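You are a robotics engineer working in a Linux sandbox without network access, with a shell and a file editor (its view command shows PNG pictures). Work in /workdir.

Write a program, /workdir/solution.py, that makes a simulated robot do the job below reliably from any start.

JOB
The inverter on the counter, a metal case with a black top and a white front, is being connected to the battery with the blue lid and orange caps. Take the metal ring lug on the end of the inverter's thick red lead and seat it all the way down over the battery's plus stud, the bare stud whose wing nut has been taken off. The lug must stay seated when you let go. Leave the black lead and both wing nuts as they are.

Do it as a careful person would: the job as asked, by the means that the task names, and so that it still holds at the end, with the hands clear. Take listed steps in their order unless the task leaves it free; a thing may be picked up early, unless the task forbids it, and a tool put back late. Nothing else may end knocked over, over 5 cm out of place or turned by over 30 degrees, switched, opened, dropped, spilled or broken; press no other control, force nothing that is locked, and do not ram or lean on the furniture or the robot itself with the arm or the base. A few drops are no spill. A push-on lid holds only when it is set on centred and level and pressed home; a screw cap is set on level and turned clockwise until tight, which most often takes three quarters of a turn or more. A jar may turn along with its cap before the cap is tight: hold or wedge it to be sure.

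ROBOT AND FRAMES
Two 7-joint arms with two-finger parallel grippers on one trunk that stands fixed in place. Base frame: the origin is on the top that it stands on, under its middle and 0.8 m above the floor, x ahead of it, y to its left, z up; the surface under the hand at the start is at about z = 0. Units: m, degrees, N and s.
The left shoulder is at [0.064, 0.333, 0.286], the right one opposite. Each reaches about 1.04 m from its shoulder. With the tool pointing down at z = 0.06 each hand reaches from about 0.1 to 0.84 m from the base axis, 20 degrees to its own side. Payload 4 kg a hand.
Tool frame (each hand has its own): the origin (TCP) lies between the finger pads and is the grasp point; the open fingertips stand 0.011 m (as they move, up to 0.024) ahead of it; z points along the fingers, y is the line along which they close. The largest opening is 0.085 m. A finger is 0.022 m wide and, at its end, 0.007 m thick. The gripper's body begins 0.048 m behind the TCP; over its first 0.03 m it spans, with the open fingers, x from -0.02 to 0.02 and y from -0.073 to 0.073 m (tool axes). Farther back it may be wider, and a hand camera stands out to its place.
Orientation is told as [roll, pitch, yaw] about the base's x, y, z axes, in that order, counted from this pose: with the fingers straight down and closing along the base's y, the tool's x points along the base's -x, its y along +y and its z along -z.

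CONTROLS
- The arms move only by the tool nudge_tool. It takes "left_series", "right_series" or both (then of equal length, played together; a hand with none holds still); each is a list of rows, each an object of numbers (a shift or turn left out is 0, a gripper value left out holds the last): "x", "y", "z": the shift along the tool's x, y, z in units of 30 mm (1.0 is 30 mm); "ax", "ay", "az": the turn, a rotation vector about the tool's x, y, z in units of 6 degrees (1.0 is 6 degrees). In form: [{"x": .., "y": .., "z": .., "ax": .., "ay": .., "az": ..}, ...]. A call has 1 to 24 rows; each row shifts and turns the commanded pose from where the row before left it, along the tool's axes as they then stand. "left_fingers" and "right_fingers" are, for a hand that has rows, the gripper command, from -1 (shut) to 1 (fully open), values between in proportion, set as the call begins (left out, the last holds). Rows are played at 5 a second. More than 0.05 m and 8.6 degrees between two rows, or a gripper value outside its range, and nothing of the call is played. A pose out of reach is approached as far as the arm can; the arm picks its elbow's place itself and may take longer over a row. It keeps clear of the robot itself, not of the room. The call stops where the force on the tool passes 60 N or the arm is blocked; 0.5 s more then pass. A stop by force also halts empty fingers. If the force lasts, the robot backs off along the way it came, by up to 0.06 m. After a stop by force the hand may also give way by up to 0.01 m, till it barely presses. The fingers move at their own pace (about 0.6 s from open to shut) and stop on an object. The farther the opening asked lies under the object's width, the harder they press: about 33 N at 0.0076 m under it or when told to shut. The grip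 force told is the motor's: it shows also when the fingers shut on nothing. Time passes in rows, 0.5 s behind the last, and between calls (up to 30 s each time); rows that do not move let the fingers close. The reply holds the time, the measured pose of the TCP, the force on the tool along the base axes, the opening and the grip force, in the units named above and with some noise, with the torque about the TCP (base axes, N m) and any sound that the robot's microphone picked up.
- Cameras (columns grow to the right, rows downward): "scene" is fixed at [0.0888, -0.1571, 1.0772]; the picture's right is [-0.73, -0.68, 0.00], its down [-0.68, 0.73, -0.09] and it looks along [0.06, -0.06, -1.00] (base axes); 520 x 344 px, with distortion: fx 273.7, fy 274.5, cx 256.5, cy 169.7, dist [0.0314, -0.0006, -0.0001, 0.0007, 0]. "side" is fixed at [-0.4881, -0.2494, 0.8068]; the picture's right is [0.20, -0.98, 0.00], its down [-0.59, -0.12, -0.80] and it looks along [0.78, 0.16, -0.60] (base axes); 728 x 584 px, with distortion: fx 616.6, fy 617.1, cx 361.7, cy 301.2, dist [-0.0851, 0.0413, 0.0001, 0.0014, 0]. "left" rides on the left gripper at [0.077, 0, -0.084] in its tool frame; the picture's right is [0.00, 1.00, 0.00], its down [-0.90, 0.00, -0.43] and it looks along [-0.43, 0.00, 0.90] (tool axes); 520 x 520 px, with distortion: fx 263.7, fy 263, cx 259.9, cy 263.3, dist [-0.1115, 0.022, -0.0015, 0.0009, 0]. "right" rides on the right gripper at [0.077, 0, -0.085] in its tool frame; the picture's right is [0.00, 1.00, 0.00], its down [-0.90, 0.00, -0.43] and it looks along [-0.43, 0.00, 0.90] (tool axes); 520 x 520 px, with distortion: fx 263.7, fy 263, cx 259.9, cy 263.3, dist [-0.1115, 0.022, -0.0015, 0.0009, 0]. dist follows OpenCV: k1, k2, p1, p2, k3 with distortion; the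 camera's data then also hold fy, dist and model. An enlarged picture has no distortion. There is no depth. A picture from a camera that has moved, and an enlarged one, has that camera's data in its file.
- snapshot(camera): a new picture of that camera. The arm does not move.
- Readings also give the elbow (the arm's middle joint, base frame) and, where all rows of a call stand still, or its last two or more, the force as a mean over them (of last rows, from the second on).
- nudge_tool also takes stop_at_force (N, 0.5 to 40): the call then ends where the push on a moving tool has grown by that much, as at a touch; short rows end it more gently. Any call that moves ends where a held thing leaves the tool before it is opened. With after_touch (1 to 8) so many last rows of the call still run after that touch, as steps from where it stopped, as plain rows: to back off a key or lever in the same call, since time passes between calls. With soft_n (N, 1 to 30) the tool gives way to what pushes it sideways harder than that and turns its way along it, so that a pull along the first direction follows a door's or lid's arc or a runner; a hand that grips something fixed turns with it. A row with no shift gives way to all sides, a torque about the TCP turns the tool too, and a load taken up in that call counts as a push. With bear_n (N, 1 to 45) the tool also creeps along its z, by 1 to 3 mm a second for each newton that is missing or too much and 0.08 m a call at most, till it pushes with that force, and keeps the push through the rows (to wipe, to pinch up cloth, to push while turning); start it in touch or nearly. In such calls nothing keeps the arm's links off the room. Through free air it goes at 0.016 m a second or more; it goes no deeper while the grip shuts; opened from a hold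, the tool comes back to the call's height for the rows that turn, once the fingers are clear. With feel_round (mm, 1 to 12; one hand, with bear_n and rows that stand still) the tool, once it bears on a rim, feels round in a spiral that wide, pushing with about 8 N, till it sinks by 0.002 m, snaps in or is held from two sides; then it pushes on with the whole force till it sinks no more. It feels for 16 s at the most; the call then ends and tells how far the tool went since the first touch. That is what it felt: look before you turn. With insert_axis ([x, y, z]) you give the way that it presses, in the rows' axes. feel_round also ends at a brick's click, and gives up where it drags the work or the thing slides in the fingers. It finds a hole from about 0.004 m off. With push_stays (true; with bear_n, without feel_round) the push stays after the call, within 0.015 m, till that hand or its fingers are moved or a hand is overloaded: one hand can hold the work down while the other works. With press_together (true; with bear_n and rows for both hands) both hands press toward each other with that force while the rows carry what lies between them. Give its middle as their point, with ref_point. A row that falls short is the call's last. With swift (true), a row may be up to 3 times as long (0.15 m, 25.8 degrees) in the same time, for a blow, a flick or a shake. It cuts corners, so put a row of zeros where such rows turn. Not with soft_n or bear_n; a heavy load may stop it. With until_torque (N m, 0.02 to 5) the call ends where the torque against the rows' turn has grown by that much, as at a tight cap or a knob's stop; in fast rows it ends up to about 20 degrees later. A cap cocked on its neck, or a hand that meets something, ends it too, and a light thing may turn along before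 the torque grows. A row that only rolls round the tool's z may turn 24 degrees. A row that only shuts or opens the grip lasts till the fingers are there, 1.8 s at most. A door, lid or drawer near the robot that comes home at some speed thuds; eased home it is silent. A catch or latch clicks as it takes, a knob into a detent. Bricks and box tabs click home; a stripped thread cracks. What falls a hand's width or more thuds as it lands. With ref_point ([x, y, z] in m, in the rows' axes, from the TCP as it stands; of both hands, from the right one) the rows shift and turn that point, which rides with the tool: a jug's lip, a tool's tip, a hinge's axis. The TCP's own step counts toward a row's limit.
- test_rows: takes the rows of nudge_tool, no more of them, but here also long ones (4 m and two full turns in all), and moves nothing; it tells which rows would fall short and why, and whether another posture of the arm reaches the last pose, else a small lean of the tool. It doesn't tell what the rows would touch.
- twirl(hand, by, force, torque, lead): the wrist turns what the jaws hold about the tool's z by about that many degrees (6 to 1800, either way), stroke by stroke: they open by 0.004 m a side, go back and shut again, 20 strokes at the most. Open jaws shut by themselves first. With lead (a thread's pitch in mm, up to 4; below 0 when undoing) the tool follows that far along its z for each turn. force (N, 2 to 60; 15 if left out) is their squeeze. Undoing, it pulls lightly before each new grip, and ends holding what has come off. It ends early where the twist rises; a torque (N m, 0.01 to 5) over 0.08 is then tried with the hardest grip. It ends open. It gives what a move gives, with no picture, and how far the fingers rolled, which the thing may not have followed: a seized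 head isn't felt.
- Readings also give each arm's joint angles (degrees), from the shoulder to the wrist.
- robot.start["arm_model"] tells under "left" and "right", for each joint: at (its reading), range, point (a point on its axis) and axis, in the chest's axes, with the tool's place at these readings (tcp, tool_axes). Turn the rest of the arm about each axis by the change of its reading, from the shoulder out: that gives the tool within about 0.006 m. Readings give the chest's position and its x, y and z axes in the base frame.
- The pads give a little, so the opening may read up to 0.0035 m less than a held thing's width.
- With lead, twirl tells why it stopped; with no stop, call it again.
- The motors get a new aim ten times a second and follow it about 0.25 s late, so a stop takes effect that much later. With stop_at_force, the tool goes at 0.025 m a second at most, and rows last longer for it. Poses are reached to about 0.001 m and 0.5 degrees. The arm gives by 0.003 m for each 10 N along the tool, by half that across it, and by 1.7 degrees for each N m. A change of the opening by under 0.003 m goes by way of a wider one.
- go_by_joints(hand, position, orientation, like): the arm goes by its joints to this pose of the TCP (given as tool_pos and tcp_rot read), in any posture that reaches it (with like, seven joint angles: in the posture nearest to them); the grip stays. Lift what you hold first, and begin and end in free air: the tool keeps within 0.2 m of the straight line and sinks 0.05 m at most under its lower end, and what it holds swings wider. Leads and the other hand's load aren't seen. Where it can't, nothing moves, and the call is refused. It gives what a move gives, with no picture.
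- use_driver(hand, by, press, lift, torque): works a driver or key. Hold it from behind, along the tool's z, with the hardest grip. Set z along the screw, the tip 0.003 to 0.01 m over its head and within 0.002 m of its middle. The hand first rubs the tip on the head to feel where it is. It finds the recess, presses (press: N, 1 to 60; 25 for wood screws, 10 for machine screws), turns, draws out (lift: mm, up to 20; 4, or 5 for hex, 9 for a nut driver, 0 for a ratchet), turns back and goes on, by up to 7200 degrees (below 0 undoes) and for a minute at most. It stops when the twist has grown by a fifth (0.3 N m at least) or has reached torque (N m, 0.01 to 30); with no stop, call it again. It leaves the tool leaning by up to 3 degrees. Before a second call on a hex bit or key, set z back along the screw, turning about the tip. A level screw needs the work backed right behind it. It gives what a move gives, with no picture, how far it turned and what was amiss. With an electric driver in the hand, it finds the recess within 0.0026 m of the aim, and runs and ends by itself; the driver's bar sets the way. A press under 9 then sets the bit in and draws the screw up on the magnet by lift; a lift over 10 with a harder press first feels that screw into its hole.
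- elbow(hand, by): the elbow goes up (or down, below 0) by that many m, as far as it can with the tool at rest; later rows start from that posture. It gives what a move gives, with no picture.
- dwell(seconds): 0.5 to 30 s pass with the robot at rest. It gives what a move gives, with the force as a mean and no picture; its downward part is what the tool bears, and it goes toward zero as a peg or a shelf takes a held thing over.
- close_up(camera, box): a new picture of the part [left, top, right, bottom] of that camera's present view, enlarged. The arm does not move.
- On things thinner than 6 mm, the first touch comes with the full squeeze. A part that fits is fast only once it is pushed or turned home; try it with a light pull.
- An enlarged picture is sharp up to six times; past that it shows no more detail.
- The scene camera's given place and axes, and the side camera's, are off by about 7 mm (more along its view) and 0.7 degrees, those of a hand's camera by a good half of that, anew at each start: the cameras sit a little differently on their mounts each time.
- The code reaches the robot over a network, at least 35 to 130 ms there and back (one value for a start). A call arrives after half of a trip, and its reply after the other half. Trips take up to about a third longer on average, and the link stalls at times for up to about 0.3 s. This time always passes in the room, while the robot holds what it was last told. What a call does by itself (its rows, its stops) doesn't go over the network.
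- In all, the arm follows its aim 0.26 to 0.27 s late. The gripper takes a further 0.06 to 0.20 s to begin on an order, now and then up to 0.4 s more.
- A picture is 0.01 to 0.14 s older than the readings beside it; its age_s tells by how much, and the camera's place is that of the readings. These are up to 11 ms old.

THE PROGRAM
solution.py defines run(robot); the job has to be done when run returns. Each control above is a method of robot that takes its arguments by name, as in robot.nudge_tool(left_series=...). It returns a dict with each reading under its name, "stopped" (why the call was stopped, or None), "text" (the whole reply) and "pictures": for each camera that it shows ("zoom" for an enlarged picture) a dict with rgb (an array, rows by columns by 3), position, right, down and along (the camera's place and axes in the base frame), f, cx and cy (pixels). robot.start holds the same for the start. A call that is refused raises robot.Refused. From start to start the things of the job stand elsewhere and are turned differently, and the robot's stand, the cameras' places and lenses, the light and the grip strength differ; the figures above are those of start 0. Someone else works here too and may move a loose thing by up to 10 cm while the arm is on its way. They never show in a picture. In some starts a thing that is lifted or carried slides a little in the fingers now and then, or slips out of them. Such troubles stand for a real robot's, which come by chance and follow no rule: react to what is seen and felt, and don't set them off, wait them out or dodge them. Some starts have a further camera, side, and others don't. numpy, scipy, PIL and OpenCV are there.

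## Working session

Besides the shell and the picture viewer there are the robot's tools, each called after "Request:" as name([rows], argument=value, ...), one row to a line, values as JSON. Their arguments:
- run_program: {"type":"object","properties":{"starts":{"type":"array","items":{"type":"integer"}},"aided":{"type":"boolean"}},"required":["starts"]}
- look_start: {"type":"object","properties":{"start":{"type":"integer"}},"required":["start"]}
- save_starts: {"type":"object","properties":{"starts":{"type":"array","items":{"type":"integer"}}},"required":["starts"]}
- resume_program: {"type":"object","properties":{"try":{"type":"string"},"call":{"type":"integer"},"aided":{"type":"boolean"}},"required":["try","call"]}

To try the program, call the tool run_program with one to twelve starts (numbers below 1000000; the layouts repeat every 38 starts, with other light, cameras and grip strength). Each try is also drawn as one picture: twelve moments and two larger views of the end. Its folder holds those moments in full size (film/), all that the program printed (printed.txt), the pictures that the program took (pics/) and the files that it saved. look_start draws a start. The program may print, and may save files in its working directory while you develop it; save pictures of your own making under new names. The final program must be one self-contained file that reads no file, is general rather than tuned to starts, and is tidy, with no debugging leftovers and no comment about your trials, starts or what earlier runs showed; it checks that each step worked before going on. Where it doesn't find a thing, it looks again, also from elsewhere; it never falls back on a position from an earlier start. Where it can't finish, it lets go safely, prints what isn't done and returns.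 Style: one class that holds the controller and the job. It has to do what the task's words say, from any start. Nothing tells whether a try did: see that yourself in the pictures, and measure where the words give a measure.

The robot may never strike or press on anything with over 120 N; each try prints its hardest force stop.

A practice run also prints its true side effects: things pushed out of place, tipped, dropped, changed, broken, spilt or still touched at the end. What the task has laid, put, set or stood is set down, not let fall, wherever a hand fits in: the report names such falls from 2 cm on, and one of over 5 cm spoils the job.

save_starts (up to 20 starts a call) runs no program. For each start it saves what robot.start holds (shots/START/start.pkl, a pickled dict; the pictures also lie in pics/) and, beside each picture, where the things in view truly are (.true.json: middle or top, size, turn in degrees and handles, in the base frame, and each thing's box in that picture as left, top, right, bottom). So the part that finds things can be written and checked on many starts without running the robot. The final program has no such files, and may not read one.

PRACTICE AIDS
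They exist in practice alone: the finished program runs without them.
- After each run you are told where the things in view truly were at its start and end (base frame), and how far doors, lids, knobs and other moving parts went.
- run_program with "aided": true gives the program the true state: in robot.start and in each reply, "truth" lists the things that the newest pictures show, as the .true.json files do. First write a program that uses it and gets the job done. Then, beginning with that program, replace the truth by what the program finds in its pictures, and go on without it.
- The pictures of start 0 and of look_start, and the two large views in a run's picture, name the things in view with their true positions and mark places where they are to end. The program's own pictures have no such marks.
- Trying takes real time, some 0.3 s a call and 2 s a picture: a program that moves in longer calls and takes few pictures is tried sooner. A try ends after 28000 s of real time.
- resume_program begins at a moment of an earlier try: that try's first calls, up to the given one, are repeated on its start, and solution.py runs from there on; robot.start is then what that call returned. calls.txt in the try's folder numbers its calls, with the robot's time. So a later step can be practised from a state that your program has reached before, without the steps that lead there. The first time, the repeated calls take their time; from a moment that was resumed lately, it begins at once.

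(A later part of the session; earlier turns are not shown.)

```bash
cd /workdir && wc -l dev/main.py && sed -n 1,420p dev/main.py
```

```text
911 dev/main.py
"""Seats the ring lug of the inverter's red lead on the battery's plus stud.

A pose is [x, y, z, heading, pitch, roll] in metres and degrees. A hand's heading is the way its
camera stands out and a lug's is the way its ring points; a lug's place is the middle of the ring's
upper face. The battery and the inverter each have a place and a heading only.
"""
import itertools
import re
from types import SimpleNamespace

import cv2
import numpy as np
from scipy.optimize import differential_evolution, least_squares
from scipy.spatial.transform import Rotation

# The robot.
SHOULDER = {"left": np.array([0.06, 0.33, 0.286]), "right": np.array([0.06, -0.33, 0.286])}
OTHER = {"left": "right", "right": "left"}
FINGERS_DOWN = np.diag([1.0, -1.0, -1.0])
FINGERTIP = 0.0235
WRIST = 0.31
HAND_BALLS = np.array(  # x, y, z and radius in the tool frame
    [(x * a, y * b, z, r) for a in (-1, 1) for b in (-1, 1) for x, y, z, r in (
        (0.007, 0.015, 0.019, 0.005), (0.005, 0.020, -0.005, 0.008), (0.009, 0.035, -0.030, 0.011),
        (0.009, 0.045, -0.050, 0.012), (0.009, 0.054, -0.070, 0.012), (0.009, 0.035, -0.090, 0.022))]
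    + [(0.085, 0, -0.098, 0.019), (0.060, 0, -0.110, 0.018), (-0.038, 0, -0.102, 0.025)]
    + [(0.058, y, -0.153, 0.021) for y in (-0.03, 0, 0.03)]
    + [(0, 0, -z, 0.04 if z < 0.2 else 0.048) for z in np.arange(0.11, 0.34, 0.03)])

# The things of the job, each in its own frame.
LID_TOP, CAP_TOP, POST_TOP, STUD_TOP, INVERTER_TOP = 0.203, 0.223, 0.2165, 0.234, 0.149
CAPS = [(u, v) for u in (-0.015, 0.04, 0.095) for v in (-0.042, 0.042)]
PLUS, MINUS, CORNER = (-0.098, -0.05), (-0.098, 0.05), (-0.13, -0.07)
TIP_RADIUS = 0.0035
LEAD_EXIT = (0.165, -0.12, 0.04)
LEAD_LENGTH = 0.435
RING_RADIUS, HOLE_RADIUS, RING_THICKNESS = 0.0095, 0.00475, 0.003
SLEEVE = np.array([-0.0325, 0, 0.0022])
SLEEVE_RADIUS = 0.0052

# Heights of the TCP, and how far the battery may be eased towards the inverter.
TRAVEL, SURVEY = 0.31, 0.42
MAX_SHIFT, MAX_TURN = 0.045, 27


class Setback(Exception):
    """A step did not work; the job is taken up again from what is then seen."""


class LugJob:
    def __init__(self, robot):
        self.robot = robot
        self.state = robot.start
        self.heading, self.mount, self.mount_error = {}, {}, {}
        for hand in SHOULDER:
            place = np.array(self.state[hand + "_tool_pos"])
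            twist = self.state[hand + "_joint angles"][6] * self.state["arm_model"][hand]["axis"][6][2]
            self.heading[hand] = self.azimuth(hand, place) + twist
            axes, camera = self.tool_axes(self.pose(hand)), self.state["pictures"][hand]
            self.mount[hand] = axes.T @ (camera["position"] - place), axes.T @ self.camera_axes(camera)
        self.battery = self.battery_home = self.inverter = self.stud = self.hand = None
        self.trail = []
        self.threaded = self.snapped = False

    # ---------------------------------------------------------------- geometry

    @staticmethod
    def wrap(angle):
        return (angle + 180) % 360 - 180

    @staticmethod
    def ramp(value, zero, one):
        return np.clip((value - zero) / (one - zero), 0, 1)

    @staticmethod
    def direction(angle):
        return np.array([np.cos(np.radians(angle)), np.sin(np.radians(angle)), 0])

    @staticmethod
    def bearing(vector):
        return np.degrees(np.arctan2(vector[..., 1], vector[..., 0]))

    @staticmethod
    def axes(pose):
        return Rotation.from_euler("ZYX", np.asarray(pose)[..., 3:], degrees=True).as_matrix()

    def tool_axes(self, pose):
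        return self.axes(pose) @ FINGERS_DOWN

    def as_pose(self, place, axes, near):
        """The pose with these axes, its heading taken within half a turn of `near`."""
        heading, pitch, roll = Rotation.from_matrix(axes).as_euler("ZYX", degrees=True)
        return np.array([*place, near + self.wrap(heading - near), pitch, roll])

    def point_on(self, thing, u, v, z=0.0):
        return np.array([thing[0], thing[1], z]) + u * self.direction(thing[2]) + v * self.direction(thing[2] + 90)

    def azimuth(self, hand, place):
        return self.bearing(place[..., :3] - SHOULDER[hand])

    def wrist(self, pose):
        return pose[..., :3] + WRIST * self.axes(pose)[..., 2]

    def upright(self, hand, place, z, twist):
        """Fingers down over a place, the wrist turned by `twist` from the middle of its range."""
        return np.array([place[0], place[1], z, self.azimuth(hand, place) + twist, 0, 0])

    # ---------------------------------------------------------------- moving

    def call(self, control, **arguments):
        """Uses a control, and listens for the ring snapping home or popping off."""
        reply = getattr(self.robot, control)(**arguments)
        for sound in re.findall(r"\b(snap|pop)\b", reply["text"]):
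            self.snapped = sound == "snap"
        return reply

    def pose(self, hand):
        turned = Rotation.from_euler("xyz", self.state[hand + "_tcp_rot"], degrees=True).as_matrix()
        pose = self.as_pose(self.state[hand + "_tool_pos"], turned @ np.diag([-1, -1, 1]), self.heading[hand])
        self.heading[hand] = pose[3]
        return pose

    def rows(self, start, goal, step):
        change = abs(goal - start)
        count = int(max(np.linalg.norm(change[:3]) / step, change[3:].sum() / 7.5)) + 1
        poses = np.linspace(start, goal, count + 1)
        back = self.tool_axes(poses).transpose(0, 2, 1)
        shifts = np.einsum("nij,nj->ni", back[:-1], np.diff(poses[:, :3], axis=0)) / 0.03
        turns = Rotation.from_matrix(back[:-1] @ self.tool_axes(poses[1:])).as_rotvec(degrees=True) / 6
        return [dict(zip(("x", "y", "z", "ax", "ay", "az"), row)) for row in np.hstack([shifts, turns]).tolist()]

    def play(self, hand, rows, **options):
        """Plays rows and tells whether they were stopped."""
        for first in range(0, len(rows), 22):
            self.state = self.call("nudge_tool", **{hand + "_series": rows[first:first + 22]}, **options)
            self.pose(hand)
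            if self.state["stopped"]:
                return True
        return False

    def move(self, hand, goal, step=0.035, within=0.003, **options):
        """A straight move through free air, repeated from the measured pose till it is there."""
        for _ in range(6):
            if self.play(hand, self.rows(self.pose(hand), goal, step) + [{}], **options):
                raise Setback(f"the {hand} hand was stopped: {self.state['stopped']}")
            error = self.pose(hand) - goal
            if np.linalg.norm(error[:3]) < within and abs(error[3:]).max() < 1.5:
                return
        if np.linalg.norm(error[:3]) > 0.01 or abs(error[3:]).max() > 5:
            raise Setback(f"the {hand} hand does not reach its pose")

    def shifted(self, hand, shift):
        return self.pose(hand) + np.r_[shift, 0, 0, 0]

    def feel(self, hand, goal, force, step=0.002):
        """Goes slowly towards the goal and tells whether it met something."""
        return self.play(hand, self.rows(self.pose(hand), goal, step), stop_at_force=force)

    def sink(self, hand, goal, force, step=0.002):
        """Sinks to the goal in short steps that each steer back over it; tells whether it met something."""
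        free = self.state[hand + "_ft_force"][2]
        for _ in range(int((self.pose(hand)[2] - goal[2]) / step) + 3):
            height = self.pose(hand)[2]
            if height < goal[2] + 0.0007:
                break
            if self.feel(hand, np.r_[goal[:2], max(goal[2], height - step), goal[3:]], force, 0.001) \
                    or self.state[hand + "_ft_force"][2] > free + force + 2:
                return True
        return False

    def grip(self, hand, gap):
        self.play(hand, [{}] * 4, **{hand + "_fingers": gap / 0.0425 - 1})

    def holding(self, hand):
        return 0.006 < self.state[hand + "_finger_gap"] < 0.015 and self.state[hand + "_finger_force"] > 5

    def travel(self, hand, goal):
        """Up out of the work, across and down."""
        start = self.pose(hand)
        if start[2] < TRAVEL - 0.03:
            self.move(hand, self.shifted(hand, [0, 0, TRAVEL - 0.02 - start[2]]))
        if goal[2] < TRAVEL - 0.03:
            self.move(hand, np.r_[goal[:2], TRAVEL - 0.02, goal[3:]])
        self.move(hand, goal)

    def make_room(self, hand, places):
        """Parks the other hand in front of its shoulder, swung aside as far as these places need."""
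        idle = OTHER[hand]
        side = np.sign(SHOULDER[idle][1])

        def room(spot):
            return min(np.linalg.norm(spot[:2] - place[:2]) for place in places)

        if room(self.pose(idle)) < 0.3 or abs(self.pose(idle)[1] - SHOULDER[idle][1]) > 0.33 or self.pose(idle)[2] < 0.4 \
                or self.pose(idle)[1] * side < 0.3:
            spots = [SHOULDER[idle] + 0.3 * self.direction(side * angle) for angle in range(0, 106, 15)]
            spot = max(spots, key=lambda spot: min(room(spot), 0.3))
            self.travel(idle, self.upright(idle, spot, SURVEY + 0.02, 0))

    def hover(self, place, z, hand=None):
        """Brings a hand, the best placed one unless told, upright over a place."""
        hand = hand or min(SHOULDER, key=lambda h: abs(np.linalg.norm((place - SHOULDER[h])[:2]) - 0.3))
        self.make_room(hand, [place])
        offset = (place - SHOULDER[hand]) * [1, 1, 0]
        reach = np.linalg.norm(offset)
        spot = SHOULDER[hand] + offset / reach * np.clip(reach, 0.17, np.sqrt(0.715 ** 2 - (z + 0.024) ** 2))
        twist = 0 if reach > 0.25 else 90 * np.sign(self.pose(hand)[3] - self.azimuth(hand, self.pose(hand)))
        self.travel(hand, self.upright(hand, spot, z, twist))
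        return hand

    # ---------------------------------------------------------------- pictures

    @staticmethod
    def camera_axes(picture):
        return np.array([picture["right"], picture["down"], picture["along"]], float).T

    def view(self, picture, hand=None):
        """A picture with its camera, corrected for what is known of the mount's error."""
        error = self.mount_error.get(hand, np.zeros(6))
        axes = self.camera_axes(picture)
        u, _, vt = np.linalg.svd(axes)
        return SimpleNamespace(
            rgb=np.float32(picture["rgb"]), on_hand=hand is not None, place=picture["position"] + axes @ error[:3],
            axes=u @ vt @ Rotation.from_rotvec(error[3:], degrees=True).as_matrix(),
            focal=np.array([picture["f"], picture.get("fy", picture["f"])]),
            centre=np.array([picture["cx"], picture["cy"]]), dist=picture.get("dist", np.zeros(5)))

    @staticmethod
    def project(view, points):
        local = (points - view.place) @ view.axes
        x, y = np.moveaxis(np.clip(local[..., :2] / np.maximum(local[..., 2:], 1e-6), -1.6, 1.6), -1, 0)
        k1, k2, p1, p2, k3 = view.dist
        r2 = x * x + y * y
        radial = 1 + r2 * (k1 + r2 * (k2 + r2 * k3))
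        bent = [x * radial + 2 * p1 * x * y + p2 * (r2 + 2 * x * x), y * radial + p1 * (r2 + 2 * y * y) + 2 * p2 * x * y]
        return np.stack(bent, -1) * view.focal + view.centre

    def sample(self, view, image, points):
        """What an image of this view holds at a two-dimensional array of points."""
        return cv2.remap(image, np.float32(self.project(view, points)), None, cv2.INTER_LINEAR,
                         borderMode=cv2.BORDER_REPLICATE)

    def in_sight(self, view, points):
        pixels, local = self.project(view, points), (points - view.place) @ view.axes
        inside = ((pixels >= 0) & (pixels <= np.array(view.rgb.shape[1::-1]) - 1)).all(-1)
        return inside & (local[..., 1] < 0.14 * local[..., 2]) if view.on_hand else inside

    def look(self, hand, target=None, radius=None):
        """A picture from a hand: the whole view, or enlarged to this radius round a target."""
        if target is None:
            return self.view(self.call("snapshot", camera=hand)["pictures"][hand], hand)
        pose, (offset, turn) = self.pose(hand), self.mount[hand]
        camera = self.view(self.robot.start["pictures"][hand])
        camera.place, camera.axes = pose[:3] + self.tool_axes(pose) @ offset, self.tool_axes(pose) @ turn
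        size = np.array(camera.rgb.shape[1::-1])
        half = np.clip(camera.focal[0] * radius / ((target - camera.place) @ camera.axes[:, 2]), 40, size.min() / 2)
        middle = np.clip(self.project(camera, target), half, size - half)
        box = np.r_[middle - half, middle + half].astype(int).tolist()
        return self.view(self.call("close_up", camera=hand, box=box)["pictures"]["zoom"], hand)

    @staticmethod
    def grid(half, cell):
        return np.meshgrid(*(np.arange(-round(h / cell), round(h / cell) + 1) * cell for h in np.broadcast_to(half, 2)))

    def colours(self, rgb, level):
        r, g, b = np.moveaxis(rgb + 4, -1, 0)
        red, warm, hue = (r - g) / (r + g), (r - b) / (r + b), (g - b) / np.maximum(r - b, 1)
        neutral, bright = self.ramp(abs(red), 0.14, 0.06) * self.ramp(abs(warm), 0.25, 0.15), (r + g + b) / 3 / level
        return dict(blue=self.ramp(-warm, 0.06, 0.18) * self.ramp(b / g, 1.08, 1.2),
                    orange=self.ramp(warm, 0.14, 0.28) * self.ramp(hue, 0.18, 0.3) * self.ramp(hue, 0.8, 0.65),
                    brass=self.ramp(warm, 0.15, 0.3) * self.ramp(hue, 0.4, 0.55),
                    dark=neutral * self.ramp(bright, 1.6, 1.2), white=neutral * self.ramp(bright, 1.4, 1.9))

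    def match(self, views, pattern, size, centre, half, cell, headings):
        """The best place and heading, and its score, of a pattern of colours in a level plane."""
        x, y = self.grid(np.add(half, size), cell)
        plane = np.stack([x, y, 0 * x], -1) + centre
        seen = [self.in_sight(view, plane) for view in views]
        colours = [self.colours(self.sample(view, view.rgb, plane), np.median(view.rgb.mean(2))) for view in views]
        maps = {name: np.float32(sum(c[name] * s for c, s in zip(colours, seen)) / np.maximum(sum(seen), 1))
                for name in colours[0]}
        x, y = self.grid(size, cell)
        found = []
        for heading in headings:
            cos, sin, _ = self.direction(heading)
            scores = sum(cv2.matchTemplate(maps[name], np.float32(weights), cv2.TM_CCORR)
                         for name, weights in pattern(cos * x + sin * y, cos * y - sin * x).items())
            _, score, _, (column, row) = cv2.minMaxLoc(scores)
            found.append((np.r_[plane[row + len(x) // 2, column + len(x) // 2, :2], heading], score))
        return max(found, key=lambda f: f[1])

    @staticmethod
    def battery_pattern(u, v):
        caps = np.min([np.hypot(u - a, v - b) for a, b in CAPS], 0) < 0.0165
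        lid = (abs(u) < 0.13) & (abs(v) < 0.085) & ~caps
        rim = (abs(u) < 0.15) & (abs(v) < 0.105) & ~lid & ~caps
        caps, lid, rim = (part / part.sum() for part in (caps, lid, rim))
        return dict(blue=0.5 * lid - 0.25 * rim, orange=0.5 * (caps - lid))

    @staticmethod
    def inverter_pattern(u, v):
        case = (abs(u) < 0.136) & (abs(v) < 0.157)
        rim = (abs(u) < 0.166) & (abs(v) < 0.187) & ~case
        top, front, rim = (part / part.sum() for part in (case & (u > -0.107), case & (u <= -0.107), rim))
        return dict(dark=0.7 * (top - rim) - 0.2 * front, white=0.3 * (front - top) - 0.2 * rim)

    @staticmethod
    def fit(score, start, spread, rounds=70):
        """The pose within `spread` of `start` that scores best, and its score."""
        bounds = np.stack([np.subtract(start, spread), np.add(start, spread)], 1)
        best = differential_evolution(lambda poses: -score(poses.T), bounds, x0=start, popsize=25, maxiter=rounds,
                                      tol=0, seed=0, polish=False, vectorized=True, updating="deferred")
        return best.x, -best.fun

    def placed(self, poses, points):
        return poses[:, None, :3] + np.einsum("nij,pj->npi", self.axes(poses), points)

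    def lug_likeness(self, view, poses):
        """How well each pose shows a red sleeve that ends in a bare neck and ring, from 0 to 1."""
        if not hasattr(view, "features"):
            r, g, _ = np.moveaxis(view.rgb + 6, -1, 0)
            view.features = np.float32(np.dstack([(r - g) / np.median(r), (r - g) / (r + g), np.log(g)]))
        along, turn = np.linspace(-0.044, -0.021, 6), np.radians(np.linspace(-135, 135, 10))
        circle = np.stack([np.cos(turn), np.sin(turn), 0 * turn], 1)
        parts = [[(u, v, SLEEVE[2]) for u in along for v in (-0.003, 0.003)],
                 [(u, 0.0085, SLEEVE[2]) for u in along], [(u, -0.0085, SLEEVE[2]) for u in along],
                 [(u, v, 0) for u in (-0.008, -0.0115, -0.015) for v in (-0.0025, 0.0025)],
                 0.0071 * circle, 0.0025 * circle[::2], 0.0125 * circle]
        values = self.sample(view, view.features, self.placed(poses, np.vstack(parts)))
        sleeve, left, right, neck, ring, hole, outside = (
            part.mean(1).T for part in np.split(values, np.cumsum([len(p) for p in parts[:-1]]), axis=1))
        scale = np.maximum(sleeve[0], 0.3)
        ridge, end = (sleeve[0] - np.maximum(left[0], right[0])) / scale, (sleeve[0] - neck[0]) / scale
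        bare, shine = np.minimum(hole[1], outside[1]) - ring[1], ring[2] - np.maximum(hole[2], outside[2])

        def soft(value, scale):
            return np.tanh(np.maximum(value, 0) / scale)

        return soft(ridge, 0.4) * soft(end - 0.2, 0.5) * soft(sleeve[0] - 0.25, 0.5) * (
            0.25 + 0.35 * soft(bare, 0.1) + 0.4 * soft(shine, 0.4))

    @staticmethod
    def circle(count):
        turn = (np.arange(count) + 0.5) * 2 * np.pi / count
        return np.stack([np.cos(turn), np.sin(turn), 0 * turn], 1)

    def edge_step(self, view, poses, edge, normal, probes):
        """The step in colour across each point of an edge, from 0 to 1."""
        steps = []
        for probe in probes:
            inner, outer = (self.sample(view, view.rgb, self.placed(poses, edge + side * probe * normal))
                            for side in (-1, 1))
            steps.append(np.linalg.norm(inner - outer, axis=2))
        return np.mean([step / (step + 25) for step in steps], 0)

    def mottle(self, view, poses, points):
        """How unevenly a face is coloured, from 0 to 1."""
        face = self.sample(view, view.rgb, self.placed(poses, points))
        spread = np.linalg.norm(face - face.mean(1, keepdims=True), axis=2)
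        return (spread / (spread + 60)).mean(1)

    def ring_outline(self, view, poses, probes, width=1.0):
        """How well the picture's edges follow the ring's, from 0 to 1, over this width of it."""
        circle = self.circle(36)
        outer = circle[(circle[:, 0] > -0.75) & (2 * RING_RADIUS * abs(circle[:, 1]) < width)]
        edge, normal = np.vstack([HOLE_RADIUS * circle, RING_RADIUS * outer]), np.vstack([-circle, outer])
        upper, lower = (self.edge_step(view, poses, edge - [0, 0, z], normal, probes) for z in (0, RING_THICKNESS))
        sight = np.einsum("nij,ni->nj", self.axes(poses), view.place - poses[:, :3])
        wall = self.ramp(RING_THICKNESS * (sight @ normal.T) / abs(sight[:, 2:]), min(probes), 2 * min(probes))
        return (upper + 0.5 * (lower - 0.3) * wall).mean(1) - 0.5 * self.mottle(view, poses, edge - 0.001 * normal)

    def stud_outline(self, view, places):
        """How well each place shows the stud's round tip on its brass shank, from 0 to 1."""
        poses, circle = np.c_[places, np.tile([STUD_TOP, 0, 0, 0], (len(places), 1))], self.circle(30)
        tip = self.edge_step(view, poses, TIP_RADIUS * circle, circle, (0.00015, 0.0004, 0.0008)).mean(1)
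        shank = self.placed(poses, np.vstack([0.003 * circle[::3] - [0, 0, z] for z in (0.005, 0.012)]))
        brass = self.colours(self.sample(view, view.rgb, shank), 1)["brass"].mean(1)
        return (tip - 0.7 * self.mottle(view, poses, 0.75 * TIP_RADIUS * circle)) * self.ramp(brass, -0.1, 0.25)

    # ---------------------------------------------------------------- finding the things

    def locate(self, name, pattern, size, z, known=None):
        """Finds a large thing in the wide views, then measures it from straight above."""
        views = None if known is not None else [
            self.view(self.call("snapshot", camera="scene")["pictures"]["scene"]), *map(self.look, SHOULDER)]
        for spot in ([0.35, -0.15, 0], [0.35, 0.15, 0], [0.3, -0.45, 0], [0.3, 0.3, 0], [0.5, 0, 0]):
            if views:
                known, _ = self.match(views, pattern, size, [0.55, 0, z], (0.45, 0.8), 0.008, range(0, 360, 6))
            hand = self.hover(np.r_[known[:2], z], SURVEY)
            above = [self.look(hand)]
            known, _ = self.match(above, pattern, size, [*known[:2], z], 0.12, 0.005, range(0, 360, 4))
            known, score = self.match(above, pattern, size, [*known[:2], z], 0.012, 0.0015,
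                                      known[2] + np.arange(-5, 5, 0.5))
            self.note(name, known, score)
            if score > 0.45:
                return known
            views = (views or []) + [self.look(self.hover(np.array(spot), SURVEY))]
        raise Setback(f"the {name} was not found")

    def find_battery(self):
        self.battery = self.locate("battery", self.battery_pattern, 0.19, CAP_TOP - 0.008, self.battery)
        self.stud = self.point_on(self.battery, *PLUS, STUD_TOP)

    def spot_stud(self, view, near, half, needed=False):
        """The middle of the stud's tip, or None if no stud shows there."""
        places = np.stack(self.grid(half, 0.0006), -1).reshape(-1, 2) + near[:2]
        place = places[self.stud_outline(view, places).argmax()]
        place, score = self.fit(lambda places: self.stud_outline(view, places), place, 0.001, 20)
        self.note("stud", place, score)
        if score < 0.35 and needed:
            raise Setback("the plus stud is not where it was")
        return np.r_[place, STUD_TOP] if score > 0.35 else None

    def calibrate(self, hand):
        """Looks at the stud from all round, which tells its place and how the camera sits."""
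        self.make_room(hand, [self.stud])
        self.grip(hand, 0.06)
        if hand in self.mount_error:
            self.hover(self.stud, TRAVEL - 0.02, hand)
            self.stud = self.spot_stud(self.look(hand, self.stud, 0.03), self.stud, 0.018, True)
```

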